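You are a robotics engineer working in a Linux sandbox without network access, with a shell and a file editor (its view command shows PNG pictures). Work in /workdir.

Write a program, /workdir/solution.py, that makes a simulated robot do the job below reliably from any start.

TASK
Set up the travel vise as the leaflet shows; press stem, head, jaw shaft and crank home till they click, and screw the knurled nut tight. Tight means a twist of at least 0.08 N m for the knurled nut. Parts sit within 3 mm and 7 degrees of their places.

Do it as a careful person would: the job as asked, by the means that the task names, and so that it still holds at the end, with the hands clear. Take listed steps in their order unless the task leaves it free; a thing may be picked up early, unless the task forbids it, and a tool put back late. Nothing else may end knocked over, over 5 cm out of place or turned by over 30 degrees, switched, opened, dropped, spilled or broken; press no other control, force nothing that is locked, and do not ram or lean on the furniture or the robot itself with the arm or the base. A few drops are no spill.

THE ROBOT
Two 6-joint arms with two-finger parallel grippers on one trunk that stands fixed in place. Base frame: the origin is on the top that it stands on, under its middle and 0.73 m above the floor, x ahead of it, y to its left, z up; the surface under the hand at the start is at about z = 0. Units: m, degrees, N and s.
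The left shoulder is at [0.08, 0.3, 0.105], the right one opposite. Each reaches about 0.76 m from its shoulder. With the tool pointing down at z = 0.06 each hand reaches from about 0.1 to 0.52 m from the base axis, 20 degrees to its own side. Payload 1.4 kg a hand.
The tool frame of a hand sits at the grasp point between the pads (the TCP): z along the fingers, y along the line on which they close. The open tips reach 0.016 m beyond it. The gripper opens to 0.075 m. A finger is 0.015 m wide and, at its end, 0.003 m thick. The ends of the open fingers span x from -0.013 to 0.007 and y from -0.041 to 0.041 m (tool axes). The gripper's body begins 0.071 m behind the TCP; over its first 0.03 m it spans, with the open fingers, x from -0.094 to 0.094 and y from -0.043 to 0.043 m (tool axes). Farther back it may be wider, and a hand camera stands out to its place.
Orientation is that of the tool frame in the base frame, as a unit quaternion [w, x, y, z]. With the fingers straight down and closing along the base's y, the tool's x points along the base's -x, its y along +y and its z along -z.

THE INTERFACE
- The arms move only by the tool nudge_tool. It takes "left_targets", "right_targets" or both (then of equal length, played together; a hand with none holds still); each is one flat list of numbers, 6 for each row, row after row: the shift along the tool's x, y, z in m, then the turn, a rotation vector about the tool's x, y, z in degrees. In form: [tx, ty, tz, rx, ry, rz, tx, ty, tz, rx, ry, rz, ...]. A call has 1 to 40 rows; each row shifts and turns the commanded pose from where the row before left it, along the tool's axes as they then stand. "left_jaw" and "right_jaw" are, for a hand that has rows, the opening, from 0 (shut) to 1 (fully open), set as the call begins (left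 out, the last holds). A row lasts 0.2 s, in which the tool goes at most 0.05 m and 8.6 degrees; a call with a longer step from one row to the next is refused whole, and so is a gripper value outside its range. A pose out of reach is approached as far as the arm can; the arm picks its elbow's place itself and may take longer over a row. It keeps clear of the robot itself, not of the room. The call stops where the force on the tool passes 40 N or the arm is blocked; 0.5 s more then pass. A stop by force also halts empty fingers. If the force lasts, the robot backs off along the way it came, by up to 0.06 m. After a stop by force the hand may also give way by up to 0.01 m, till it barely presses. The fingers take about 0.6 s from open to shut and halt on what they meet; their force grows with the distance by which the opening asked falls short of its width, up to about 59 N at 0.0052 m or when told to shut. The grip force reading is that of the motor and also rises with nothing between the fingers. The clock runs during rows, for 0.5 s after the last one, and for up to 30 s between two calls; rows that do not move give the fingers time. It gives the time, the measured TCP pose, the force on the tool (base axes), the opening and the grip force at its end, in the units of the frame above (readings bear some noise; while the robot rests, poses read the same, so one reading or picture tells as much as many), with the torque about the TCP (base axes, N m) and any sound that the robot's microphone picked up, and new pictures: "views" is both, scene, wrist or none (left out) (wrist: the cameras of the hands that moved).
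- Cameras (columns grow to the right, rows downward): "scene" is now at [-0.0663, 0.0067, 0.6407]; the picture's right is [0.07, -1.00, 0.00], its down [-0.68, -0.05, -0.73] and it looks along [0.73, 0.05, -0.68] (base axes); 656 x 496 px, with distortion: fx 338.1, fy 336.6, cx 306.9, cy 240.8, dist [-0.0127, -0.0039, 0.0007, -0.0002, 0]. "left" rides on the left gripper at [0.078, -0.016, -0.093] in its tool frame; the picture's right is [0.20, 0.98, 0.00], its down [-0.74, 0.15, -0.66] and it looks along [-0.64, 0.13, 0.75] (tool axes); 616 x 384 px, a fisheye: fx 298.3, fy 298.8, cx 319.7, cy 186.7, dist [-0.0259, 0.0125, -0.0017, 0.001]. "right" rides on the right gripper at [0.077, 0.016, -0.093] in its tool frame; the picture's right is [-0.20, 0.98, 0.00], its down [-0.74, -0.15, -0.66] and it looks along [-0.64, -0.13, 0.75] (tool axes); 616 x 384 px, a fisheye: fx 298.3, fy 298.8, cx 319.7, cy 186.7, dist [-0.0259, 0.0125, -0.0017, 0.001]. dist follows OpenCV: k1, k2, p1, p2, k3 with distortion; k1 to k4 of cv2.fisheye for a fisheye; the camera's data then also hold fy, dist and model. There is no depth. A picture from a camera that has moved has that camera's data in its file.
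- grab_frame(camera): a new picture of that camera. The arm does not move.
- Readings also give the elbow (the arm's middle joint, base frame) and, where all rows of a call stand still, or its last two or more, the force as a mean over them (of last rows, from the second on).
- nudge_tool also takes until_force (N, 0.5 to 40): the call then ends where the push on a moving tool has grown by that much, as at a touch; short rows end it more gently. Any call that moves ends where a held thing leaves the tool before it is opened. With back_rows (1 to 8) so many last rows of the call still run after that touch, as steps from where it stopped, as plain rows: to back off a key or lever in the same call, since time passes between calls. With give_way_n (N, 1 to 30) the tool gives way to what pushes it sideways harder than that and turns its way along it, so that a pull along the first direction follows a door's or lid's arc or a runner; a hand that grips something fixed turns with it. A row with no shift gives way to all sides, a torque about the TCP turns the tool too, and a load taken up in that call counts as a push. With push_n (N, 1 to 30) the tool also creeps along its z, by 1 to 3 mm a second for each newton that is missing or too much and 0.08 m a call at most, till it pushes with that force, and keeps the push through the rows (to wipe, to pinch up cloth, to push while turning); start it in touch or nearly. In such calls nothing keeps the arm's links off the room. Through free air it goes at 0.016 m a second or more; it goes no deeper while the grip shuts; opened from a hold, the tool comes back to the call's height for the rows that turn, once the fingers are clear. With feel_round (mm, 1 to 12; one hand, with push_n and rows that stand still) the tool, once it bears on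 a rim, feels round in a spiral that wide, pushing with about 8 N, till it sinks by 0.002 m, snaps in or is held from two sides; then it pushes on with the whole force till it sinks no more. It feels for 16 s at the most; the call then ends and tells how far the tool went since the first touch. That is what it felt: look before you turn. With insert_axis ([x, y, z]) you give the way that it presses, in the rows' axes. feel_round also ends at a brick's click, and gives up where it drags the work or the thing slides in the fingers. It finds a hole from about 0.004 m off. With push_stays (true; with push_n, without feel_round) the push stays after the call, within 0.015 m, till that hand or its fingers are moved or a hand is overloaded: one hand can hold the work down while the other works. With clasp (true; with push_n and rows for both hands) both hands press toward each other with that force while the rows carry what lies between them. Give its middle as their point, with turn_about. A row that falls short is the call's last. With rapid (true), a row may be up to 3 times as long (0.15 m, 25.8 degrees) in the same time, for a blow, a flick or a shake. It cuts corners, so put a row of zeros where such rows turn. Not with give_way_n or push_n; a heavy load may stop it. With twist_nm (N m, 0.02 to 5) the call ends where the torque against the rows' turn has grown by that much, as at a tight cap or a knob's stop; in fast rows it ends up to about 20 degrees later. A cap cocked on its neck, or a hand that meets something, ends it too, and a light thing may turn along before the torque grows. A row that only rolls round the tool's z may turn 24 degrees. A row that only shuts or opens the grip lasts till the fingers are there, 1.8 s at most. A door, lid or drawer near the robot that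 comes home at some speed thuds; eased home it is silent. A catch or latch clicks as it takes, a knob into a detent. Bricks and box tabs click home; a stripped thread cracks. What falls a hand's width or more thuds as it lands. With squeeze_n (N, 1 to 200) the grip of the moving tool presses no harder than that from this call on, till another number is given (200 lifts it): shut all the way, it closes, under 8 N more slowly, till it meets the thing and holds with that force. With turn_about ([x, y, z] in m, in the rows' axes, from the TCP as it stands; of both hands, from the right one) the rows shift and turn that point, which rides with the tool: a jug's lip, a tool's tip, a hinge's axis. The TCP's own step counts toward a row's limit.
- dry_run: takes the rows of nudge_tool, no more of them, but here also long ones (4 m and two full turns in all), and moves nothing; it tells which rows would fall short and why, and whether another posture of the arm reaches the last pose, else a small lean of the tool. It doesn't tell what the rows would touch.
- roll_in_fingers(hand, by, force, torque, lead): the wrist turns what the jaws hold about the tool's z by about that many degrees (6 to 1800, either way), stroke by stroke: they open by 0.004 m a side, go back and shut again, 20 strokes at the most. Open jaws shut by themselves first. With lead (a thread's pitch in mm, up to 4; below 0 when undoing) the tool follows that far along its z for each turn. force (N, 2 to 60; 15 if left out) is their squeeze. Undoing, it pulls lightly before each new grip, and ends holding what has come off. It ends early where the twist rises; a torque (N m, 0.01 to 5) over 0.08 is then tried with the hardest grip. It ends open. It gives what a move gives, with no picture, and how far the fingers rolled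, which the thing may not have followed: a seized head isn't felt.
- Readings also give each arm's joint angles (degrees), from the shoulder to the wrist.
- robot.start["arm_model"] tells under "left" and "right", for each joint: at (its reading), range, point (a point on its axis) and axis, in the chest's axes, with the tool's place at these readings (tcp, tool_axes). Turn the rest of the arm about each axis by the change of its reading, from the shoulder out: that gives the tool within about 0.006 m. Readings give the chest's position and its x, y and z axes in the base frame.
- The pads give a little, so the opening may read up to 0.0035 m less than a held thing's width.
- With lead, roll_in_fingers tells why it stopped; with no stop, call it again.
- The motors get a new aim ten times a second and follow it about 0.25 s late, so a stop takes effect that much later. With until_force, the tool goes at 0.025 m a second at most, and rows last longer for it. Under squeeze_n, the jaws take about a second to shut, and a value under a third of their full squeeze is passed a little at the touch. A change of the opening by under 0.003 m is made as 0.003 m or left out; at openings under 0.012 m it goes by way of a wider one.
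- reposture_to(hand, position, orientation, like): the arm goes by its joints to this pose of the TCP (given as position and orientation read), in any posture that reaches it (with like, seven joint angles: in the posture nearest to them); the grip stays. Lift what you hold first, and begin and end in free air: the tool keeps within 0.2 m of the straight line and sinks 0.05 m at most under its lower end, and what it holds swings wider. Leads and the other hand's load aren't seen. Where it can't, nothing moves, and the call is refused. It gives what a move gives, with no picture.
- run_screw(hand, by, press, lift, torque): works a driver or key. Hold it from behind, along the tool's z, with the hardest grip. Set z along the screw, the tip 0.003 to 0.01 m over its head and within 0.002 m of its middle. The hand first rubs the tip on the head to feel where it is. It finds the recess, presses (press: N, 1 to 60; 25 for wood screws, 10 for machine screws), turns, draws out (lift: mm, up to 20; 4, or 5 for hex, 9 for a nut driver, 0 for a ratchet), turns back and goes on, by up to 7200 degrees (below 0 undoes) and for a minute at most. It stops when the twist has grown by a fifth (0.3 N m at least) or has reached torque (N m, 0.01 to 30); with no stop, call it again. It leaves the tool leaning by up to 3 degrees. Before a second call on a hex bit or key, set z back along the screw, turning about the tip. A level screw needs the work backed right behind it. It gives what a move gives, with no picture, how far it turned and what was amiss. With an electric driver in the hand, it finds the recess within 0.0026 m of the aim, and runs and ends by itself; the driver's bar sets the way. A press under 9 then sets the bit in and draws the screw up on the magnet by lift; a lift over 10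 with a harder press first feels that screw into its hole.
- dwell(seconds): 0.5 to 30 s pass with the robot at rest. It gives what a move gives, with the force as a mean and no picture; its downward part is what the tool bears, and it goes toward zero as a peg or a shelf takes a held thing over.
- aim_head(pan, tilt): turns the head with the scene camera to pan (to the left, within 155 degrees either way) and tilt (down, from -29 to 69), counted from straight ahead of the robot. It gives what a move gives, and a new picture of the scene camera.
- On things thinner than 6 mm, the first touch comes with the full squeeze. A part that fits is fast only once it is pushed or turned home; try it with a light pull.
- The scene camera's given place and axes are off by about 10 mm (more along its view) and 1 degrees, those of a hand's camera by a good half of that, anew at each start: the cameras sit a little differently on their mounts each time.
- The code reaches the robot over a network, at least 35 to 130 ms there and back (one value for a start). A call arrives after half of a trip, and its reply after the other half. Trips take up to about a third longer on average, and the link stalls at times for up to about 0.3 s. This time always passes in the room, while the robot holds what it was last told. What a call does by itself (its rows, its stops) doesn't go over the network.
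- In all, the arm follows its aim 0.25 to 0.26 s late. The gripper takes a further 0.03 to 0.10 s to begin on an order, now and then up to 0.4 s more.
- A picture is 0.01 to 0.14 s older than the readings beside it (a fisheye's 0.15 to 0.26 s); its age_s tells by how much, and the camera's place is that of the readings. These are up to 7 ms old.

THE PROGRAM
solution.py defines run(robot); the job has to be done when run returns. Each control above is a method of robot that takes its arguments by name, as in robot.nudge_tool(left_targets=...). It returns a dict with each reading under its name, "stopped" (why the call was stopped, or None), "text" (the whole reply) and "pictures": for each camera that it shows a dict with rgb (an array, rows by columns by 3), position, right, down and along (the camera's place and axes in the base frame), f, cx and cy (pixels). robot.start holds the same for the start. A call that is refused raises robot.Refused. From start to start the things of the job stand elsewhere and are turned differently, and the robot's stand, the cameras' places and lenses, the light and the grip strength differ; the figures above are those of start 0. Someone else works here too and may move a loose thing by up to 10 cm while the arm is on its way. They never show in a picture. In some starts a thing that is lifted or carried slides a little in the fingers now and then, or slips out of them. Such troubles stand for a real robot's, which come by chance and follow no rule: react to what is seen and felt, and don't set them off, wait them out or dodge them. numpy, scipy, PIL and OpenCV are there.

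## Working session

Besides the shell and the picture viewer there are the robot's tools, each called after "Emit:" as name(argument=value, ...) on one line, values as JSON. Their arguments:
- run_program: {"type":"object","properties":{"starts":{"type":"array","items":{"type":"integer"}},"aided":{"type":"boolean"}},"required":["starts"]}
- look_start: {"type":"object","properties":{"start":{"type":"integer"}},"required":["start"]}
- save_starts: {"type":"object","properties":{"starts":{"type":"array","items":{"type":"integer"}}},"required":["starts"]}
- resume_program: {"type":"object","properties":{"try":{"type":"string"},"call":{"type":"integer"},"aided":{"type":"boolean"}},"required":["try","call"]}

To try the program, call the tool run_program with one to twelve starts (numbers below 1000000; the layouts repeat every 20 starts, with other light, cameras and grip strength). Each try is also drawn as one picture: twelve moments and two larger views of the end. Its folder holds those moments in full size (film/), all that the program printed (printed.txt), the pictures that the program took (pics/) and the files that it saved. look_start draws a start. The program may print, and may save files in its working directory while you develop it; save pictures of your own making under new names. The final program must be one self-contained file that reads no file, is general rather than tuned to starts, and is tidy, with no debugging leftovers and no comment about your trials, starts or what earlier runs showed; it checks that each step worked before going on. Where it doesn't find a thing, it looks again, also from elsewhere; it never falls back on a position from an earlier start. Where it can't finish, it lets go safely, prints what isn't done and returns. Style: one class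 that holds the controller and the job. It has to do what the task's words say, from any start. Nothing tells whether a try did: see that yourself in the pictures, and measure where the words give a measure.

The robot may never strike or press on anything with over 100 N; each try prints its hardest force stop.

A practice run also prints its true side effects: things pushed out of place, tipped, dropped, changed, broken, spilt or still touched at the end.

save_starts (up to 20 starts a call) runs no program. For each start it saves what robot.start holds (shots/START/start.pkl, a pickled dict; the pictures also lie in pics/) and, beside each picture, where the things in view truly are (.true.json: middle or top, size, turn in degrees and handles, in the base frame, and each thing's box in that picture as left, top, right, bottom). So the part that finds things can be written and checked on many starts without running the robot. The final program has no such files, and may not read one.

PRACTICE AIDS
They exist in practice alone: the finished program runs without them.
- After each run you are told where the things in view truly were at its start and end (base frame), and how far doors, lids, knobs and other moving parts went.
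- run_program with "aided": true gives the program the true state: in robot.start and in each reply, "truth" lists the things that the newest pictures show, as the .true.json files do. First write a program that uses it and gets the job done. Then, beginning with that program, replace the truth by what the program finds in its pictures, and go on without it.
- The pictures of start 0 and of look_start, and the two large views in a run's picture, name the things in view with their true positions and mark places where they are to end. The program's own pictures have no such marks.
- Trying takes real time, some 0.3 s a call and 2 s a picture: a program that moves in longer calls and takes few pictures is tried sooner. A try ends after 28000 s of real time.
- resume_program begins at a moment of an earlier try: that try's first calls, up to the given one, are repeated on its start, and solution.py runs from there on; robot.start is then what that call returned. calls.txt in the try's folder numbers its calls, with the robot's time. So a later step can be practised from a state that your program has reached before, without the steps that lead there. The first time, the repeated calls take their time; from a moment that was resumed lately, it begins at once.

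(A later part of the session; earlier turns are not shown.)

```bash
cd /workdir; cat src/g_class.py
```

```text
# ---------------------------------------------------------------- the robot and the job

EYES = {'left': 'left eye', 'right': 'right eye', 'scene': 'scene eye'}
PLAY = np.radians([0.06, 0.1, 0.1, 0.15, 0.15, 0.15])
PARKED = {'left': np.radians([25, -25, 95, 75, 90, 0]), 'right': np.radians([-25, -25, 95, 75, 90, 0])}
SITE = shift([0.185, -0.06, 0]) @ turn(Z, -76)
WORK_ROOM = [box((-135, 190), (-60, 60), (0, 100), DARK)]
HOVER, LIFT, HOME, PLATE, ALOOF, REGRIP = 0.04, 0.03, 0.005, 0.0085, 0.02, 3.0
STANDS = ('holder', 'cradle')
FLEX, STRONGEST, SURE, DOUBTFUL = 0.25 * MM, 32, 0.56, 0.47


class ViseBuilder:
    """Keeps a filtered picture of the arms and the parts, plans and drives the arms, and does the job.
    A step that fails raises RuntimeError."""

    def __init__(self, robot):
        self.robot, self.now = robot, robot.start
        self.things, self.arms, self.slots = {}, {}, {}
        self.covariance = np.zeros((0, 0))
        self.random = np.random.default_rng(0)
        self.clutter, self.misleading, self.done, self.fumbled = [], [], [], set()
        self.site, self.helper, self.steady_aim, self.move, self.clicked = SITE, None, None, None, set()
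        self.penalties = {name: np.zeros((len(HANDS), len(grips.poses))) for name, grips in GRIPS.items()}
        for hand in HANDS:
            data = robot.start['arm_model'][hand]
            base = (np.array(robot.start['chest position']) + data['point'][0]) * [1, 1, 0]
            q = angles_for(base, self.tool_reading(hand))
            lens = view_of(robot.start['pictures'][hand])
            self.arms[hand] = Record(base=base, limits=np.radians(data['range'])[JOINTS].T, q=q, aim=q, trim=np.zeros(6),
                                     offset=np.zeros(6), play=np.zeros(6), opening=WIDEST, burden=0, lens=lens,
                                     trail=[])
            self.reset((hand, 'offset'), np.diag(np.radians([0.5, 0.6, 0.7, 2.2, 2.2, 2.2]) ** 2))
            self.reset((hand, 'play'), np.diag(PLAY ** 2))
            mount = inverse(self.tool_reading(hand)) @ lens.read
            self.attach(EYES[hand], hand, mount, spread(0.35, [3.5, 3.5, 7]))

    # ------------------------------------------------------------ what is known

    def tool_reading(self, hand):
        rotation = Rotation.from_quat(np.roll(self.now[hand + '_orientation'], -1)).as_matrix()
        return pose(rotation, self.now[hand + '_position'])

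    def reset(self, key, covariance):
        """Gives six states of the filter a new covariance, tied to no others."""
        if key not in self.slots:
            self.slots[key] = slice(len(self.covariance), len(self.covariance) + 6)
            self.covariance = np.pad(self.covariance, (0, 6))
        slot = self.slots[key]
        self.covariance[slot], self.covariance[:, slot] = 0, 0
        self.covariance[slot, slot] = covariance

    def attach(self, name, parent, local, covariance):
        self.things[name] = Record(parent=parent, local=local, rough=False)
        self.reset(name, covariance)

    def angles(self, hand):
        arm = self.arms[hand]
        return arm.q + arm.offset + arm.play

    def world(self, name):
        if name is None:
            return np.eye(4)
        if name in HANDS:
            return tool_at(self.arms[name].base, self.angles(name))
        return self.world(self.things[name].parent) @ self.things[name].local

    def sensitivity(self, name):
        """How the filter's states move a thing, as a twist in the base frame."""
        if name in self.things:
            rows = self.sensitivity(self.things[name].parent)
            rows[:, self.slots[name]] = adjoint(self.world(name))
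            return rows
        rows = np.zeros((6, len(self.covariance)))
        if name in HANDS:
            for kind in ('offset', 'play'):
                rows[:, self.slots[name, kind]] = jacobian(self.arms[name].base, self.angles(name))
        return rows

    def relative(self, name, frame):
        """How the filter's states move a thing against a frame, as a twist in its own."""
        return adjoint(inverse(self.world(name))) @ (self.sensitivity(name) - self.sensitivity(frame))

    def doubt(self, name, frame):
        rows = self.relative(name, frame)
        return rows @ self.covariance @ rows.T

    def update(self, rows, information, pull):
        """The filter's step for a measurement in information form."""
        cross = self.covariance @ rows.T
        gain = cross @ np.linalg.inv(np.eye(6) + information @ rows @ cross)
        change = gain @ pull
        self.covariance -= gain @ information @ cross.T
        self.covariance = (self.covariance + self.covariance.T) / 2
        for key, thing in self.things.items():
            thing.local = thing.local @ from_twist(change[self.slots[key]])
        for hand, arm in self.arms.items():
            arm.offset = arm.offset + change[self.slots[hand, 'offset']]
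            arm.play = arm.play + change[self.slots[hand, 'play']]

    def absorb(self, name, eye, fit):
        """Takes a fit into the filter, trusting it no further than the models are exact."""
        twist = to_twist(inverse(self.world(name)) @ self.world(eye) @ fit.place)
        middle = np.average(fit.seen.points, axis=0, weights=fit.seen.weights)
        toward = inverse(fit.place)[:3, 3] - middle
        distance, size = np.linalg.norm(toward), np.linalg.norm(fit.seen.points - middle, axis=1).mean()
        floor = spread(0.1 + 0.4 * MM * distance / size / DEG / 0.1, 0.8 * distance)
        floor[3:, 3:] += np.outer(toward, toward) * (0.002 + 0.15 * MM / size) ** 2
        floor = adjoint(shift(middle)) @ floor @ adjoint(shift(middle)).T
        soften = np.linalg.inv(np.eye(6) + fit.information @ floor)
        self.update(self.relative(name, eye), soften @ fit.information, soften @ (fit.information @ twist + fit.pull))

    def lay(self, name, world, degrees, millimetres):
        """Notes that a part rests on the table, in the stance that is nearest to a pose."""
        look = LOOKS[name]
        stance = max(look.stances + look.knocked, key=lambda stance: stance.pose[2, :3] @ world[2, :3])
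        level = turn(Z, heading(world @ inverse(stance.pose))) @ stance.pose
        level[:2, 3] += (carry(world, look.anchor) - carry(level, look.anchor))[:2]
        level[2, 3] += self.ground(carry(level, MODELS[name].middle)[None, :2])[0] if name in self.fumbled else 0
        lean = 0.2 if abs(stance.pose[2, 2]) > 0.99 or name == 'head' else 1.5
        covariance = table_spread(level, look.anchor, degrees, millimetres, max(lean, self.askew(name)))
        if stance.stand and stance.stand not in self.things:
            self.attach(stance.stand, None, level, covariance)
            self.attach(name, stance.stand, np.eye(4), spread(0.4, 0.5))
        else:
            self.attach(name, None, level, covariance)

    def askew(self, name):
        """By how many degrees and mm a part may be off its stance; one that has fallen may lean on something."""
        return np.clip(60 * MODELS[name].radius, 1, 4) if name in self.fumbled else 0.1

    def ground(self, points):
        """The height on which a fallen part rests at each of these places: the table's, or the pedestal's."""
        if 'pedestal' not in self.done or 'pedestal' not in self.things:
            return np.zeros(len(points))
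        own = carry(inverse(self.world('pedestal')), np.c_[points, np.full(len(points), PLATE / 2)])
        return PLATE * (depth_in(MODELS['pedestal'].solids, own) > 0)

    def forget(self, name):
        """Drops what is known of a part, and of the stand that it is in."""
        parent = self.things.pop(name).parent
        if parent in STANDS:
            del self.things[parent]

    def loosen(self, name, covariance):
        self.covariance[self.slots[name], self.slots[name]] += covariance

    def held(self, hand):
        return next((name for name in LOOKS if name in self.things and self.things[name].parent == hand), None)

    def rough(self, name):
        """Whether a thing, or what stands in it, has been seen only from afar."""
        return any(thing.rough for key, thing in self.things.items() if name in (key, thing.parent))

    def bodies(self):
        return [name for name in self.things if name not in EYES.values() and self.located(name)]

    def located(self, name):
        return name in (None, *HANDS) or name in self.things and self.located(self.things[name].parent)

    def shape(self, name):
        return MODELS[name.split()[0]]

    def arm_solids(self, hand, parked=False):
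        frames = chain(self.arms[hand].base, PARKED[hand] if parked else self.angles(hand))
        return [(solids, frames[k]) for k, solids in LINKS[hand].items()] + [
            (FINGERS[side], frames[6] @ shift(side * Y * self.arms[hand].opening / 2)) for side in (1, -1)]

    # ------------------------------------------------------------ seeing

    def picture(self, camera):
        return view_of(self.robot.grab_frame(camera=camera)['pictures'][camera])

    def screens(self, camera, target=None, eye=None):
        """All that may hide a thing from a camera."""
        back = inverse(self.world(EYES[camera]) if eye is None else eye)
        found = [screen_of(MAST, back, 5 * MM)] if camera == 'scene' else []
        for hand in HANDS:
            solids = self.arm_solids(hand)
            if hand == camera:
                own = inverse(self.things[EYES[hand]].local) @ inverse(self.world(hand))
                found += [screen_of(s[:1] if s is LINKS[hand][6] else s, own @ at, 0.7 * MM) for s, at in solids[-3:]]
            else:
                found += [screen_of(s, back @ at, (6 if camera == 'scene' else 2) * MM) for s, at in solids]
        return found + [screen_of(self.shape(name).solids, back @ self.world(name),
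                                  3 * MM if camera == 'scene' and target not in self.things else -0.3 * MM)
                        for name in self.bodies() if name != target
                        and not (name in STANDS and target in self.things and self.things[target].rough)]

    def track(self, view, camera, name):
        """Fits a known thing. True if it is there, False if it should show and doesn't, None if it is out of sight."""
        eye, shape, others = EYES[camera], self.shape(name), self.screens(camera, name)
        prior = inverse(self.world(eye)) @ self.world(name)
        seen = outline(view, shape, prior, others)
        if seen.weights.sum() < 50 or seen.share < 0.2:
            return None
        parent, extra = self.things[name].parent, np.zeros((6, 6))
        covariance = self.doubt(name, eye) + spread(0.3, 0.4)
        fit = match(view, shape, prior, covariance, others)
        if quality(fit) < 0.78 and name in LOOKS and parent in (None, *HANDS):
            pads = adjoint(inverse(self.things[name].local) @ shift(PAD))
            loose = (pads @ spread([6, 8, 4], [4, 1, 4]) @ pads.T if parent else
                     table_spread(self.world(name), LOOKS[name].anchor, 8, 6, self.askew(name)))
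            moved = match(view, shape, prior, covariance + loose, others)
            if quality(moved) > max(quality(fit) + 0.06, SURE + 0.04):
                fit, extra = moved, loose
        if quality(fit) < DOUBTFUL:
            return False if seen.share > 0.5 else None
        if quality(fit) < SURE and np.greater(gap(prior, fit.place), (2.5 * MM, 3)).any():
            return None
        self.loosen(name, extra)
        self.absorb(name, eye, fit)
        return True

    def look(self, camera, *first, view=None):
        """Takes a picture and fits all that is known and near. Gives the picture, with what was seen in it."""
        view = view or self.picture(camera)
        eye = self.world(EYES[camera])[:3, 3]
        near = [name for name in self.bodies() if name in LOOKS and not self.rough(name)
                and (camera == 'scene' or np.linalg.norm(self.world(name)[:3, 3] - eye) < 0.3)]
        near.sort(key=lambda name: -self.shape(name).radius)
        view.seen = {name: self.track(view, camera, name) for name in dict.fromkeys([*first, *near])}
        return view

    def calibrate(self, hand):
        """Finds how the hand's camera sits from how it sees the open fingers."""
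        view, eye = self.arms[hand].lens, EYES[hand]
        shape, prior = open_fingers(self.now[hand + '_gripper_width']), inverse(self.things[eye].local)
        fit = match(view, shape, prior, self.doubt(hand, eye), particles=2500)
        if quality(fit) > SURE:
            self.absorb(hand, eye, fit)

    def spot(self, view, camera, name, around=None, reach=1.0, knocked=False):
        """Looks for a part all over a picture, or around a place, and notes where it is."""
        def wanted(points):
            chosen = in_region(points) if around is None else np.linalg.norm(points - around[:2], axis=1) < reach
            chosen &= (self.ground(points) == height) | (not knocked)
            for place in [place for wrong, place in self.misleading if wrong == name]:
                chosen &= np.linalg.norm(points - place[:2], axis=1) > 0.025
            return chosen
        look, eye, known = LOOKS[name], EYES[camera], self.things.get(name)
        stances = [stance for stance in look.stances if stance.stand not in self.things or known and known.parent]
        fits = []
        for height in (0, PLATE)[:1 + knocked]:
            fits += detect(view, shift(-height * Z) @ self.world(eye), look, stances + knocked * look.knocked,
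                           self.screens(camera, name), wanted, 14 if knocked else 8, max(self.askew(name), 1.5))
        fit = max(fits, key=lambda fit: fit.worth, default=None)
        if not fit or fit.worth < (0.5 if camera == 'scene' else SURE):
            return False
        fit.world = self.world(eye) @ fit.place
        if not known or np.greater(gap(self.world(name), fit.world), (0.03, 12)).any():
            if known:
                self.forget(name)
            self.lay(name, fit.world, 20, 30)
            spots = carry(fit.world, fit.stance.shape.spots) * [1, 1, 0] + 2 * MM * Z
            self.clutter = [item for item in self.clutter if (depth_in(item[0], spots) > 0).mean() < 0.15]
        self.absorb(name, eye, fit)
        self.things[name].rough = np.linalg.norm(fit.place[:3, 3]) > 0.27
        if self.things[name].rough:
            self.loosen(self.things[name].parent or name, table_spread(fit.world, look.anchor, 3, 2, self.askew(name)))
        return True

    def overview(self):
        """Parks the arms and finds the leaflets and the parts from above."""
        for hand in HANDS:
            self.calibrate(hand)
        rise = {hand: [arm.q, arm.q + np.radians([0, -15, 0, 0, 0, 0]), PARKED[hand]] for hand, arm in self.arms.items()}
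        self.drive({hand: self.rows_along(hand, path) for hand, path in rise.items()})
        view = view_of(self.robot.aim_head(pan=0, tilt=52)['pictures']['scene'])
        self.attach(EYES['scene'], None, view.read, spread(0.5, [5, 5, 10]))
        for k, fit in enumerate(find_leaflets(view, view.read, self.screens('scene'))):
            world = view.read @ fit.place
            level = shift(world[:3, 3] * [1, 1, 0]) @ turn(Z, heading(world))
            self.attach(f'leaflet {k}', None, level, spread([0.2, 0.5, 3], [30, 30, 1]))
            self.absorb(f'leaflet {k}', EYES['scene'], fit)
        for name in LOOKS:
            self.spot(view, 'scene', name)
        self.clutter = find_clutter(view, self.world(EYES['scene']), self.screens('scene'))

    # ------------------------------------------------------------ driving

    def drive(self, paths, **options):
        """Sends the arms through commanded joint angles, one row for each, or more where a step is too long."""
        paths = {hand: self.spaced(hand, path) for hand, path in paths.items()}
        count = max(map(len, paths.values()))
        for first in range(0, count, 40):
            rows, parts = {}, {}
            for hand, path in paths.items():
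                arm = self.arms[hand]
                parts[hand] = [arm.aim] + [path[min(k, len(path) - 1)] for k in range(first, min(first + 40, count))]
                tools = tool_at(arm.base, np.array(parts[hand]))
                twists = np.array([to_twist(inverse(a) @ b) for a, b in zip(tools, tools[1:])])
                rows[hand + '_targets'] = np.c_[twists[:, 3:], twists[:, :3] / DEG].ravel().tolist()
            self.note(self.robot.nudge_tool(**rows, **options))
            for hand, part in parts.items():
                self.arms[hand].aim = part[-1]
            if self.now['stopped'] or 'out of reach' in self.now['text']:
                for hand in paths:
                    self.arms[hand].aim, self.arms[hand].trim = self.arms[hand].q, np.zeros(6)
                raise RuntimeError(self.now['stopped'] or 'a pose was out of reach')

    def spaced(self, hand, path):
        arm, rows = self.arms[hand], []
        path = np.clip(path, *(arm.limits + [[DEG / 2], [-DEG / 2]]))
        for a, b in zip([arm.aim, *path], path):
            size = np.max(np.divide(gap(tool_at(arm.base, a), tool_at(arm.base, b)), (0.049, 8.5)))
            rows += list(np.linspace(a, b, 2 if size < 1 else int(2 * size) + 2)[1:])
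        return rows

    def note(self, reply):
        """Takes in the readings. The joints' play is drawn anew as far as they have moved. Along its shaft, the vise
        goes with a hand that steadies it."""
        if self.steady_aim is not None:
            before, self.now = carry(self.tool_reading(self.helper), PAD), reply
            vise = self.things['pedestal']
            vise.local = vise.local @ shift(X * (vise.local[:3, 0] @ (carry(self.tool_reading(self.helper), PAD) - before)))
        self.now = reply
        if re.search('heard:.*(snap|click)', reply['text']):
            self.clicked.update(filter(None, map(self.held, HANDS)))
        for hand, arm in self.arms.items():
            q, slot = angles_for(arm.base, self.tool_reading(hand)), self.slots[hand, 'play']
            kept = np.exp(-np.abs(q - arm.q).max() / (12 * DEG))
            self.covariance[slot] *= kept
            self.covariance[:, slot] *= kept
            self.covariance[slot, slot] += (1 - kept ** 2) * np.diag(PLAY ** 2)
            arm.q, arm.play, arm.opening = q, arm.play * kept, reply[hand + '_gripper_width']
        for name in self.bodies():
            self.loosen(name, spread(0.02, 0.02))

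    def rows_along(self, hand, corners, pace=1.0):
        """Rows through corners in joint space, slow at the ends of each stretch."""
        rows = []
        for a, b in zip(corners, corners[1:]):
            tools = tool_at(self.arms[hand].base, np.linspace(a, b, 21))
            steps = np.array([gap(s, t) for s, t in zip(tools, tools[1:])]).max(0) * 20
            count = int(max(steps[0] / 0.045, steps[1] / 8, np.abs(b - a).max() / (10 * DEG)) / pace * 1.3) + 2
            t = np.arange(1, count + 1) / count
            rows += list(a + np.outer(t - 0.28 * np.sin(2 * np.pi * t) / (2 * np.pi), b - a)) + [b]
        return rows

    def give(self, hand, q, force, point):
        """The angles by which the soft joints give under a force at a point of the tool."""
        base = self.arms[hand].base
        return jacobian(base, q).T @ np.r_[np.cross(carry(tool_at(base, q), point), force), force] / STIFFNESS

    def command(self, hand, q):
        """The command that brings the joints to these angles with the load that the hand bears."""
        arm, name = self.arms[hand], self.held(hand)
        sag = self.give(hand, q, -arm.burden * Z, carry(self.things[name].local, MODELS[name].middle)) if name else 0
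        return q - arm.offset - arm.play + arm.trim - sag

    def command_for(self, hand, tool):
        return self.command(hand, angles_for(self.arms[hand].base, tool))

    def line(self, hand, tool, step=0.012):
        """Rows that take the tool straight to a pose."""
        arm = self.arms[hand]
        start, end = tool_at(arm.base, np.array([arm.aim, self.command_for(hand, tool)]))
        twist = to_twist(inverse(start) @ end)
        count = int(max(np.linalg.norm(twist[3:]) / step, np.linalg.norm(twist[:3]) / (5 * DEG))) + 1
        return angles_for(arm.base, np.array([start @ from_twist(twist * (k + 1) / count) for k in range(count)]))

    def glide(self, hand, tool, step=0.012, gain=0.5):
        """Goes straight to a pose, and trims the next command by a share of the miss. Gives the miss, as a twist."""
        arm = self.arms[hand]
        self.drive({hand: self.line(hand, tool, step)})
        arm.trim = np.clip(arm.trim + gain * (angles_for(arm.base, tool) - self.angles(hand)), -4 * DEG, 4 * DEG)
        return to_twist(inverse(tool) @ self.world(hand))

    def settle(self, hand, tool, within=0.8 * MM, tries=6):
        for k in range(tries):
            miss = self.glide(hand, tool, gain=0.7 if k < 2 else 0.5)
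            if np.linalg.norm(miss[3:]) < within and np.linalg.norm(miss[:3]) < 700 * within * DEG:
                return

    def set_jaw(self, hand, opening, **options):
        self.drive({hand: [self.arms[hand].aim]}, **{hand + '_jaw': min(opening / WIDEST, 1.0)}, **options)

    # ------------------------------------------------------------ planning

    def obstacles(self, hand, skip=()):
        """Solids that an arm has to keep clear of, each with its pose and an extra margin. If the other arm is to be
        skipped, it counts as parked."""
        found = [(self.shape(name).solids, self.world(name), 6 * MM if self.rough(name) else 0)
                 for name in self.bodies() if name not in skip and self.things[name].parent != hand]
        other, margin = other_hand(hand), 4 * MM if self.steady_aim is not None else 15 * MM
        found += [(solids, place, margin) for solids, place in self.arm_solids(other, other in skip)]
        return found + [(MAST, np.eye(4), ALOOF)]

    def clearance(self, hand, q, opening, obstacles, load=None, floor=0):
        """How far an arm stays from the table, the obstacles and itself, for each of a stack of joint angles.
        A load is a part's name and its pose in the hand; the table counts as lower by the floor."""
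        frames = chain(self.arms[hand].base, q)
        sets = {**LINK_BALLS[hand], 6: hand_balls(hand, opening)}
        if load:
            sets[6] = np.vstack([sets[6], np.c_[carry(load[1], LOAD_BALLS[load[0]][:, :3]), LOAD_BALLS[load[0]][:, 3]]])
        spheres = {k: np.concatenate([b[:, :3] @ frames[:, k, :3, :3].transpose(0, 2, 1) + frames[:, k, None, :3, 3],
                                      np.broadcast_to(b[:, 3:], (len(q), len(b), 1))], -1) for k, b in sets.items()}
        moving = np.concatenate([spheres[k] for k in (1, 2, 3, 6)], 1)
        least = (moving[..., 2] - moving[..., 3]).min(1) + floor
        for solids, place, margin in obstacles:
            corners = carry(place, np.vstack([s.corners for s in solids]))
            reach = moving[..., 3:] + margin + 0.03
            near = ((moving[..., :3] > corners.min(0) - reach) & (moving[..., :3] < corners.max(0) + reach)).all(-1)
            if near.any():
                apart = distance_to(solids, place, moving[near][:, None], margin + 0.03) - margin
                np.minimum.at(least, np.nonzero(near)[0], apart)
        for k in (0, 1):
            own = (spheres[6][..., :3] - frames[:, k, None, :3, 3]) @ frames[:, k, :3, :3]
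            apart = distance_to(LINKS[hand][k], np.eye(4), np.concatenate([own, spheres[6][..., 3:]], -1))
            least = np.minimum(least, apart - ALOOF)
        wrist = np.linalg.norm(frames[:, 5, :2, 3] - self.arms[hand].base[:2], axis=1)
        return np.minimum(np.minimum(least, wrist - 0.04), 0.03)

    def strain(self, hand, tools):
        """A cost for each of a stack of tool poses: it grows near the joints' ends and where the hand's body is low."""
        arm = self.arms[hand]
        q = angles_for(arm.base, tools) - arm.offset
        room = np.minimum(q - arm.limits[0], arm.limits[1] - q) / DEG
        room[..., 2] = np.minimum(room[..., 2], q[..., 2] / DEG - 22)
        corners = np.vstack([s.corners for s in LINKS[hand][6]])
        lowest = (tools[..., 2, :3] @ corners.T).min(-1) + tools[..., 2, 3]
        wrist = np.linalg.norm(tools[..., :2, 3] - tools[..., :2, :3] @ TIP - arm.base[:2], axis=-1)
        cost = (ramp(room, 22, 0) ** 2).sum(-1) + 1.5 * ramp(lowest, 0.055, 0.01) + 2 * ramp(wrist, 0.14, 0.07)
        return np.where((room.min(-1) > 2.5) & (lowest > 0.012) & (wrist > 0.07), cost, np.inf)

    def load(self, hand):
        name = self.held(hand)
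        return name and (name, self.things[name].local)

    def route(self, hand, goal, opening, margin, effort):
        """Corners in joint space of a clear way to the goal: straight, by raised places, or found by random trees
        with an effort. A load is carried low."""
        arm, obstacles, load = self.arms[hand], self.obstacles(hand) + self.clutter, self.load(hand)
        ends = np.array([self.angles(hand), goal])
        places, rooms = tool_at(arm.base, ends)[:, :3, 3], self.clearance(hand, ends, opening, obstacles, load)
        known, bounds = {}, arm.limits + np.radians([[4, 4, 25, 4, 12, 4], [-4, -4, -4, -4, -12, -4]])
        if rooms[1] < -3 * MM:
            return None

        def clear(a, b):
            key = a.tobytes(), b.tobytes()
            if key not in known:
                q = np.linspace(a, b, int(np.abs(b - a).max() / (3 * DEG)) + 4)
                away = np.linalg.norm(tool_at(arm.base, q)[:, None, :3, 3] - places, axis=2)
                needed = np.minimum((rooms - 2 * MM + 0.15 * away).min(1), margin)
                known[key] = all((self.clearance(hand, q[k::3], opening, obstacles, load) >= needed[k::3]).all()
                                 for k in range(3))
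            return known[key]

        def raised(q):
            tool = tool_at(arm.base, q)
            tools = np.array([shift(up * Z) @ tool @ shift(-back * Z)
                              for up, back in ((0.04, 0), (0, 0.05), (0.09, 0), (0, 0.11), (0.07, 0.06), (0.16, 0))])
            options = [*angles_for(arm.base, tools), *(q - np.radians([0, k, 0, 0, 0, 0]) for k in (15, 30))]
            return [[q]] + [[q, option] for option in np.clip(options, *bounds)]

        def length(path):
            steps = np.abs(np.diff(path, axis=0) * [1, 1, 1, 0.6, 0.6, 0.4]).max(1) + 0.15
            return steps.sum() + (4 * tool_at(arm.base, np.array(path))[:, 2, 3].max() if load else 0)

        def passes(path):
            legs = list(zip(path, path[1:]))
            return all(clear(a, b) for a, b in legs[:1] + legs[::-1])

        trees = [raised(q) for q in ends]
        trees[0] += [[ends[0], *arm.trail[:k + 1]] for k in range(len(arm.trail))]
        path = next(filter(passes, sorted((a + b[::-1] for a, b in itertools.product(*trees)), key=length)), None)
        trees = path or [list(filter(passes, tree)) for tree in trees]
        for k in range(0 if path else effort):
            middle = (ends[k % 2], ends.mean(0), PARKED[hand])[k % 3]
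            target = np.clip(middle + self.random.normal(size=6) * 30 * DEG, *bounds)
            branch = min(trees[k % 2], key=lambda branch: np.linalg.norm(branch[-1] - target))
            stride = min(self.random.uniform(0.1, 0.9), np.linalg.norm(target - branch[-1]))
            q = branch[-1] + stride * unit(target - branch[-1])
            if not (load and tool_at(arm.base, q)[2, 3] > 0.2 + k / 2000) and clear(branch[-1], q):
                trees[k % 2].append(branch + [q])
                facing = min(trees[1 - k % 2], key=lambda branch: np.linalg.norm(branch[-1] - q))
                if clear(q, facing[-1]):
                    path = (branch + [q] + facing[::-1])[::1 - 2 * (k % 2)]
                    break
        corners = path and path[:1]
        while path and len(path) > 1:
            path = path[next((k for k in range(len(path) - 1, 1, -1) if clear(path[0], path[k])), 1):]
            corners.append(path[0])
        return corners

    def way_to(self, hand, goal, opening, effort=600):
        """A route, or None; the other arm is parked first if it is idle and in the way."""
        other, widest = other_hand(hand), max(self.arms[hand].opening, opening or 0)
        idle = goal is not PARKED[hand] and not self.held(other) and other != self.helper
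        crowd = [(solids, place, 0.04) for solids, place in self.arm_solids(other)]
        path = None
        if not idle or self.clearance(hand, goal[None], widest, crowd, self.load(hand), floor=1) > 0.02:
            path = self.route(hand, goal, widest, 0.016, 0 if idle else effort)
        if path is None and idle:
            self.park(other)
            path = self.route(hand, goal, widest, 0.016, effort)
        return path or effort and self.route(hand, goal, widest, 0.005, 2 * effort)

    def follow(self, hand, path, opening):
        arm = self.arms[hand]
        corners = [arm.aim] + [self.command(hand, q) for q in path[1:]]
        arm.trail = path[-2::-1]
        jaw = {} if opening is None else {hand + '_jaw': min(opening / WIDEST, 1.0)}
        self.drive({hand: self.rows_along(hand, corners, 0.6 if self.held(hand) else 0.9)}, **jaw)

    def travel(self, hand, goal, opening=None):
        """Takes an arm to joint angles, or its tool to a pose."""
        path = self.way_to(hand, angles_for(self.arms[hand].base, goal) if goal.ndim == 2 else goal, opening)
        if not path:
            raise RuntimeError(f'the {hand} arm found no clear way')
        self.follow(hand, path, opening)

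    def park(self, hand):
        if np.abs(self.angles(hand) - PARKED[hand]).max() > 8 * DEG:
            self.travel(hand, PARKED[hand])
```

```bash
cd /workdir; cat src/h_plan.py src/j_job.py src/z_run.py
```

```text
    def reachable(self, hand, tool):
        """A pose, turned about the TCP as far as the ends of the joints need it to be."""
        arm, weights = self.arms[hand], np.array([0.01, 0.01, 0.01, 1, 1, 1])
        low, high = arm.limits + arm.offset + np.radians([[3, 3, 20, 3, 3, 3], [-3] * 6])
        q = angles_for(arm.base, tool)
        for _ in range(6 * ((q < low) | (q > high)).any()):
            q = np.clip(q, low, high)
            free, back = (q > low) & (q < high), inverse(tool_at(arm.base, q))
            rows = weights[:, None] * (adjoint(back) @ jacobian(arm.base, q))[:, free]
            q[free] += np.clip(np.linalg.lstsq(rows, weights * to_twist(back @ tool), rcond=None)[0], -0.3, 0.3)
        return tool_at(arm.base, np.clip(q, low, high))

    def aim_camera(self, hand, points, name, distance, slope, across=0 * X):
        """Brings a hand's camera to where it sees points, looking down by the sine of a slope and across a direction.
        False if there is no such place."""
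        arm, mount, middle = self.arms[hand], self.things[EYES[hand]].local, points.mean(0)
        swing = np.arctan2(*(middle - arm.base)[1::-1])
        angles = np.radians(list(itertools.product(range(60, 200, 10), range(-60, 61, 15), range(-90, 91, 30))))
        tools = np.tile(np.eye(4), (len(angles), 1, 1))
        tools[:, :3, :3] = (rotations(Z, swing) @ rotations(Y, angles[:, 0]) @ rotations(X, angles[:, 1])
                            @ rotations(Z, angles[:, 2]))
        sight = unit(np.array([-0.38, -0.09 * np.sign(mount[1, 3]), 0.92]))
        tools[:, :3, 3] = middle - tools[:, :3, :3] @ (mount[:3, 3] + distance * sight)
        q, sights = angles_for(arm.base, tools), tools[:, :3, :3] @ sight
        costs = self.strain(hand, tools) + 0.2 * np.abs(q - arm.q).sum(1) + 8 * ramp(np.abs(q[:, 0]), 1.4, 2.2)
        costs += 4 * np.abs(sights[:, 2] + slope) + 3 * (unit(sights[:, :2]) @ unit(across[:2])) ** 4
        obstacles, options = self.obstacles(hand) + self.clutter, [(np.inf, None)] * 8
        for k in np.argsort(costs)[:200]:
            if costs[k] < min(options[7][0], options[0][0] + 2) and self.clearance(hand, q[k:k + 1], WIDEST, obstacles) > 0.02:
                eye = tools[k] @ mount
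                seen = carry(inverse(eye), points)
                lost = hidden(seen, self.screens(hand, name, eye)) | ~in_picture(arm.lens, seen)
                options = sorted(options + [(costs[k] + 6 * lost.mean(), k)], key=lambda option: option[0])
        for (cost, k), effort in zip(options[:8] + options[:2], [0] * 8 + [300] * 2):
            path = cost < options[0][0] + 2 and self.way_to(hand, q[k], WIDEST, effort)
            if path:
                self.follow(hand, path, WIDEST)
                return True
        return False

    def seats(self, name):
        """The poses in which a part may sit in the vise."""
        if name == 'pedestal':
            return [self.site]
        fit = FITS[name]
        parent = self.world(fit.parent) if fit.parent in self.done else self.seats(fit.parent)[0]
        return [parent @ seat for seat in fit.seats]

    def room_on_table(self, name, places, keep_site_free=True):
        """How far a part at each of these poses is from all else on the table."""
        shape = LOAD_BALLS[name]
        spheres = np.concatenate([shape[:, :3] @ places[:, :3, :3].transpose(0, 2, 1) + places[:, None, :3, 3],
                                  np.broadcast_to(shape[:, 3:], (len(places), len(shape), 1))], -1)
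        solids = [(self.shape(other).solids, self.world(other)) for other in self.bodies()
                  if other != name and self.things[other].parent not in HANDS]
        solids += [item[:2] for item in self.clutter] + [(MAST, np.eye(4))] + keep_site_free * [(WORK_ROOM, self.site)]
        solids += [(LINKS[hand][0], shift(arm.base)) for hand, arm in self.arms.items()]
        return np.min([distance_to(*item, spheres, 0.04) for item in solids], axis=0)

    def stages(self, name):
        """Free poses on the table at which a part can be set down, with a cost for being near other things."""
        look, middle = LOOKS[name], MODELS[name].middle
        stances = [stance for stance in look.stances if not stance.stand]
        stances += look.knocked if name in self.fumbled or not stances else []
        places = np.array([shift([x, y, 0]) @ turn(Z, yaw) @ shift(-carry(stance.pose, middle) * [1, 1, 0]) @ stance.pose
                           for x in np.arange(0.17, 0.43, 0.05) for y in np.arange(-0.25, 0.21, 0.05)
                           for stance in stances for yaw in range(0, look.period if stance.pose[2, 2] > 0.9 else 360, 30)])
        room = self.room_on_table(name, places)
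        chosen = np.argsort(self.random.uniform(0, 0.004, len(room)) - room)[:max(300, 150 * len(stances))]
        chosen = chosen[room[chosen] > 0.012]
        return places[chosen], ramp(room[chosen], 0.04, 0.01)

    def passable(self, name, hand, grips, k, tool, back, more=()):
        """The opening with which the hand can take or leave a part in a grip at a tool pose, or None. It carries it
        as far as back, and keeps clear of some more obstacles."""
        base = self.arms[hand].base
        obstacles = self.obstacles(hand, (name, other_hand(hand))) + self.clutter + list(more)
        q = angles_for(base, np.array([shift(t * back) @ tool for t in (0, 0.3, 0.6, 1)]))
        if self.clearance(hand, q, grips.widths[k], obstacles).min() < -1 * MM:
            return None
        q = angles_for(base, np.array([self.reachable(hand, tool @ shift(-t * HOVER * Z)) for t in (0, 0.3, 0.6, 1)]))
        obstacles.append((MODELS[name].solids, tool @ inverse(grips.poses[k]), 0))
        for extra, needed in ((0.024, 3 * MM), (0.016, 1 * MM), (0.012, -1 * MM)):
            rooms = self.clearance(hand, q, min(grips.widths[k] + extra, WIDEST), obstacles, floor=needed + 1 * MM)
            if rooms.min() > needed and rooms[-1] > 4 * MM:
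                return min(grips.widths[k] + extra, WIDEST)
        return None

    def handling(self, name, places, back=LIFT * Z, lean=0):
        """What it costs each hand to hold a part in each grip at these places, and to move back from there by a vector.
        With a lean, the part is turned by that about the line of the pads and stands on an edge."""
        grips = GRIPS[name]
        local = grips.poses @ shift(PAD) @ turn(Y, lean) @ shift(-PAD)
        ups, drops = np.einsum('pi,kij->pkj', places[:, 2], local), np.zeros((len(places), len(local)))
        if lean:
            rows, stance = np.unique(np.round(places[:, 2], 6), axis=0, return_inverse=True)
            heights = np.einsum('pi,kij->pkj', rows, local @ np.linalg.inv(grips.poses))
            drops = ((heights[..., :3] @ HULLS[name].T).min(-1) + heights[..., 3])[stance.ravel()]
        tips = ups[..., 3] - drops + 0.016 * ups[..., 2] - np.abs(ups[..., 1]) * (grips.widths / 2 + 0.008)
        body = ups[..., 3] - drops - 0.061 * ups[..., 2] - 0.08 * np.abs(ups[..., 0])
        p, k = np.nonzero((tips - 5 * MM * np.abs(ups[..., 0]) + 2 * MM * ups[..., 0] > 1.5 * MM) & (body > 0.01))
        step = Record(back=back, costs=np.full((len(places), len(HANDS), len(local)), np.inf, np.float32), openings={},
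                      tool=lambda p, k: places[p] @ local[k] - drops[p, k][..., None, None] * np.outer(np.r_[Z, 0], np.r_[0 * Z, 1]))
        for h, hand in enumerate(HANDS):
            step.costs[p, h, k] = self.strain(hand, step.tool(p, k)) + 0.5 * self.strain(hand, shift(back) @ step.tool(p, k))
        return step

    def plan(self, name, aside=False):
        """The first of the cheapest moves that bring a part to its seat: the hand, the grip, the opening, and either
        the seat's number or the place on the table where it is to be gripped anew. None if there is no such move."""
        grips, fit, seats = GRIPS[name], FITS.get(name), np.array(self.seats(name))
        first = self.handling(name, self.world(name)[None])
        last = self.handling(name, seats, seats[0, :3, :3] @ -fit.way * (fit.travel + 0.012) if fit else LIFT * Z)
        first.costs += grips.costs + self.penalties[name]
        last.costs += self.fitting_costs(name, seats) + self.penalties[name]
        entered = self.entered(name)
        if entered:
            last.costs[np.argsort([gap(seat, self.world(name))[1] for seat in seats])[1:]] = np.inf
        takes, leaves = None, []

        def least(costs):
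            return tuple(np.unravel_index(np.argmin(costs), costs.shape))

        def holds(step, index):
            place, hand, k = index
            if index not in step.openings:
                step.openings[index] = self.passable(name, HANDS[hand], grips, k, step.tool(place, k), step.back)
            if step.openings[index] is None:
                step.costs[index] = np.inf
            return step.openings[index]

        for _ in range(1200):
            held, lying = [np.minimum(last.costs.min(0), 20 if aside else np.inf)], [None]
            if takes is None and not entered and (aside or (first.costs + held[0]).min() > REGRIP + 1.5):
                stages, crowding = self.stages(name)
                takes = self.handling(name, stages)
                takes.costs += grips.costs
                for lean in range(-LEANS.get(name, 0), LEANS.get(name, 0) + 1, 10):
                    leaves.append(self.handling(name, stages, lean=lean))
                    leaves[-1].costs += crowding[:, None, None] + REGRIP + abs(lean) / 8
            if takes:
                leaving = np.minimum.reduce([leave.costs for leave in leaves])
                for _ in range(3):
                    lying.append((takes.costs + held[-1]).min((1, 2)))
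                    held.append((leaving + lying[-1][:, None, None]).min(0))
            totals = first.costs + held
            totals[0] += np.inf if aside else 0
            regrips, hand, k = least(totals)
            if totals.min() == np.inf:
                break
            steps = [(first, (0, hand, k))]
            for left in range(regrips, 0, -1):
                index = (np.argmin(leaving[:, hand, k] + lying[left]), hand, k)
                hand, k = least(takes.costs[index[0]] + held[left - 1])
                steps += [(min(leaves, key=lambda leave: leave.costs[index]), index), (takes, (index[0], hand, k))]
            steps.append((last, (np.argmin(last.costs[:, hand, k]), hand, k)))
            if all([holds(*step) for step in steps[:2 if aside else None]]):
                step, (place, hand, k) = steps[1]
                return Record(name=name, hand=HANDS[hand], grip=k, opening=holds(*steps[0]),
                              seat=place if step is last else None,
                              place=step.tool(place, k) @ inverse(grips.poses[k]), cost=totals.min())
        return None

    def plan_haul(self, name):
        """A pinch that lifts a part out of a corner in which no proper grip fits: the hand, the grip, the opening."""
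        grips = loose_grips(name, self.world(name))
        tools = self.world(name) @ grips.poses
        costs = np.array([self.strain(hand, tools) + self.strain(hand, shift(LIFT * Z) @ tools) for hand in HANDS])
        costs += grips.costs + self.random.uniform(0, 1, costs.shape)
        for h, k in zip(*np.unravel_index(np.argsort(costs, axis=None)[:np.isfinite(costs).sum()], costs.shape)):
            opening = self.passable(name, HANDS[h], grips, k, tools[k], LIFT * Z)
            if opening:
                return HANDS[h], grips.poses[k], opening
        spheres = np.r_[carry(self.world(name), MODELS[name].middle), MODELS[name].radius][None]
        self.clutter = [item for item in self.clutter if distance_to(*item[:2], spheres) > 0.03]
        raise RuntimeError(f'the {name} lies where no hand can get at it')

    def fitting_costs(self, name, seats):
        """What speaks against each grip for putting a part in its seat: a finger that is in the way, a hand that leaves
        no room for the bracing one, or a wrist that can't turn the nut to and fro."""
        poses = GRIPS[name].poses
        costs = np.zeros((len(seats), 2, len(poses)))
        if name in FITS:
            costs[..., np.abs(poses[:, :3, 1] @ FITS[name].way) > 0.9] = np.inf
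        if name in BRACING:
            lean, least = np.arcsin(np.clip(poses[:, :3, 2] @ FITS[name].way, -1, 1)) / DEG, BRACING[name].lean
            costs += np.where(lean < least, np.inf, ramp(lean, least + 15, least))
            costs += 3 * np.abs((seats[:, None] @ poses)[:, None, :, 2, 1])
            costs[:, HANDS.index(BRACING[name].hand)] = np.inf
        if name in STEEPEST:
            costs += np.where(steep(name, poses), 0, 2 if name == 'stem' and not self.entered(name) else np.inf)
        if name == 'nut':
            for angle in (-STROKE / 2, STROKE / 2):
                costs += self.handling(name, seats @ turn(Z, angle), FITS[name].travel * Z).costs
        return costs


    # ------------------------------------------------------------ the job

    def lose(self, name):
        """Notes that a part has to be looked for anew, and that it may lie in any way."""
        if self.things[name].parent in HANDS:
            self.arms[self.things[name].parent].burden = 0
        self.forget(name)
        self.fumbled.add(name)

    def recover(self):
        """Frees the hands after a step has failed, and makes the grip that it failed in less welcome."""
        move, self.move = self.move, None
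        if move:
            poses = GRIPS[move.name].poses
            alike = np.einsum('kij,ij->k', poses[:, :3, :3], poses[move.grip, :3, :3]) > 2.9
            self.penalties[move.name][HANDS.index(move.hand)] += alike
        for hand in HANDS:
            name = self.held(hand)
            if name and self.arms[hand].opening < 1 * MM:
                self.lose(name)
                self.withdraw(hand)
            elif name and self.entered(name, 3.5 * MM):
                self.fumbled.add(name)
                if not self.leave(name, self.depth(name, FITS[name].seats[0])):
                    self.lose(name)
            elif name:
                back = -0.015 * self.way(name) if self.entered(name, -0.01) else 0 * X
                self.glide(hand, shift(back) @ self.world(hand), 0.004, gain=0)
                self.dismiss()
                self.set_down(name)
        self.dismiss()

    def set_pedestal(self):
        """Clears a site that both hands can work at, and puts the pedestal there."""
        for name in LOOKS:
            if name not in self.things:
                self.find(name)
        for name in FITS:
            spheres = np.c_[carry(self.world(name), LOAD_BALLS[name][:, :3]), LOAD_BALLS[name][:, 3]]
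            if self.things[name].parent is None and distance_to(WORK_ROOM, self.site, spheres) < 0:
                self.fetch(name, aside=True)
        self.put('pedestal', self.fetch('pedestal').place)
        self.find('pedestal')
        if np.greater(gap(self.world('pedestal'), self.site), (0.02, 10)).any():
            raise RuntimeError('the pedestal does not stand where it was put')

    def sits(self, name):
        """Whether a part is down in its seat; in doubt, it is looked at from the side."""
        if not self.entered(name, FITS[name].travel - 2 * MM):
            hand = self.visit(carry(self.world(name), LOAD_BALLS[name][:8, :3]), name, 0.17, 0.3)
            if hand:
                self.loosen(name, spread(1, 0.5 + 2 * np.abs(FITS[name].way)))
                self.look(hand, name)
        return self.entered(name, FITS[name].travel - 2.7 * MM)

    def mount(self, name):
        """Puts a part into the vise, and makes sure that it has clicked or that it sits there."""
        fit = FITS[name]
        self.find('pedestal')
        for _ in range(2):
            if name not in self.clicked:
                self.insert(name, fit.seats[self.fetch(name).seat])
                if not self.leave(name, HOME * (fit.clicks and name not in self.clicked)) and name not in self.clicked:
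                    self.lose(name)
                    self.find(name)
            if name in self.clicked or not fit.clicks and self.sits(name):
                return
            self.fumbled.add(name)
        raise RuntimeError(f'the {name} does not sit in its place')

    def attempt(self, action, *arguments, tries=10):
        """Tries a step until it works."""
        for _ in range(tries):
            try:
                self.recover()
                action(*arguments)
                self.move = None
                return True
            except (RuntimeError, self.robot.Refused) as trouble:
                print(f'trouble: {trouble}')
        return False

    def clear_hands(self):
        for hand in HANDS:
            if self.held(hand):
                self.let_go(hand)
                self.lose(self.held(hand))
            self.park(hand)

    def build(self):
        """Does the job, step by step."""
        self.attempt(self.overview)
        for name in ('pedestal', *FITS):
            if not (self.attempt(self.mount, name) if name in FITS else self.attempt(self.set_pedestal)):
                break
            self.done.append(name)
            print(f'the {name} is in place')
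        self.attempt(self.clear_hands, tries=3)
        undone = [name for name in ('pedestal', *FITS) if name not in self.done]
        print(f'not done: {", ".join(undone)}' if undone else 'the vise is set up')


def run(robot):
    ViseBuilder(robot).build()
```

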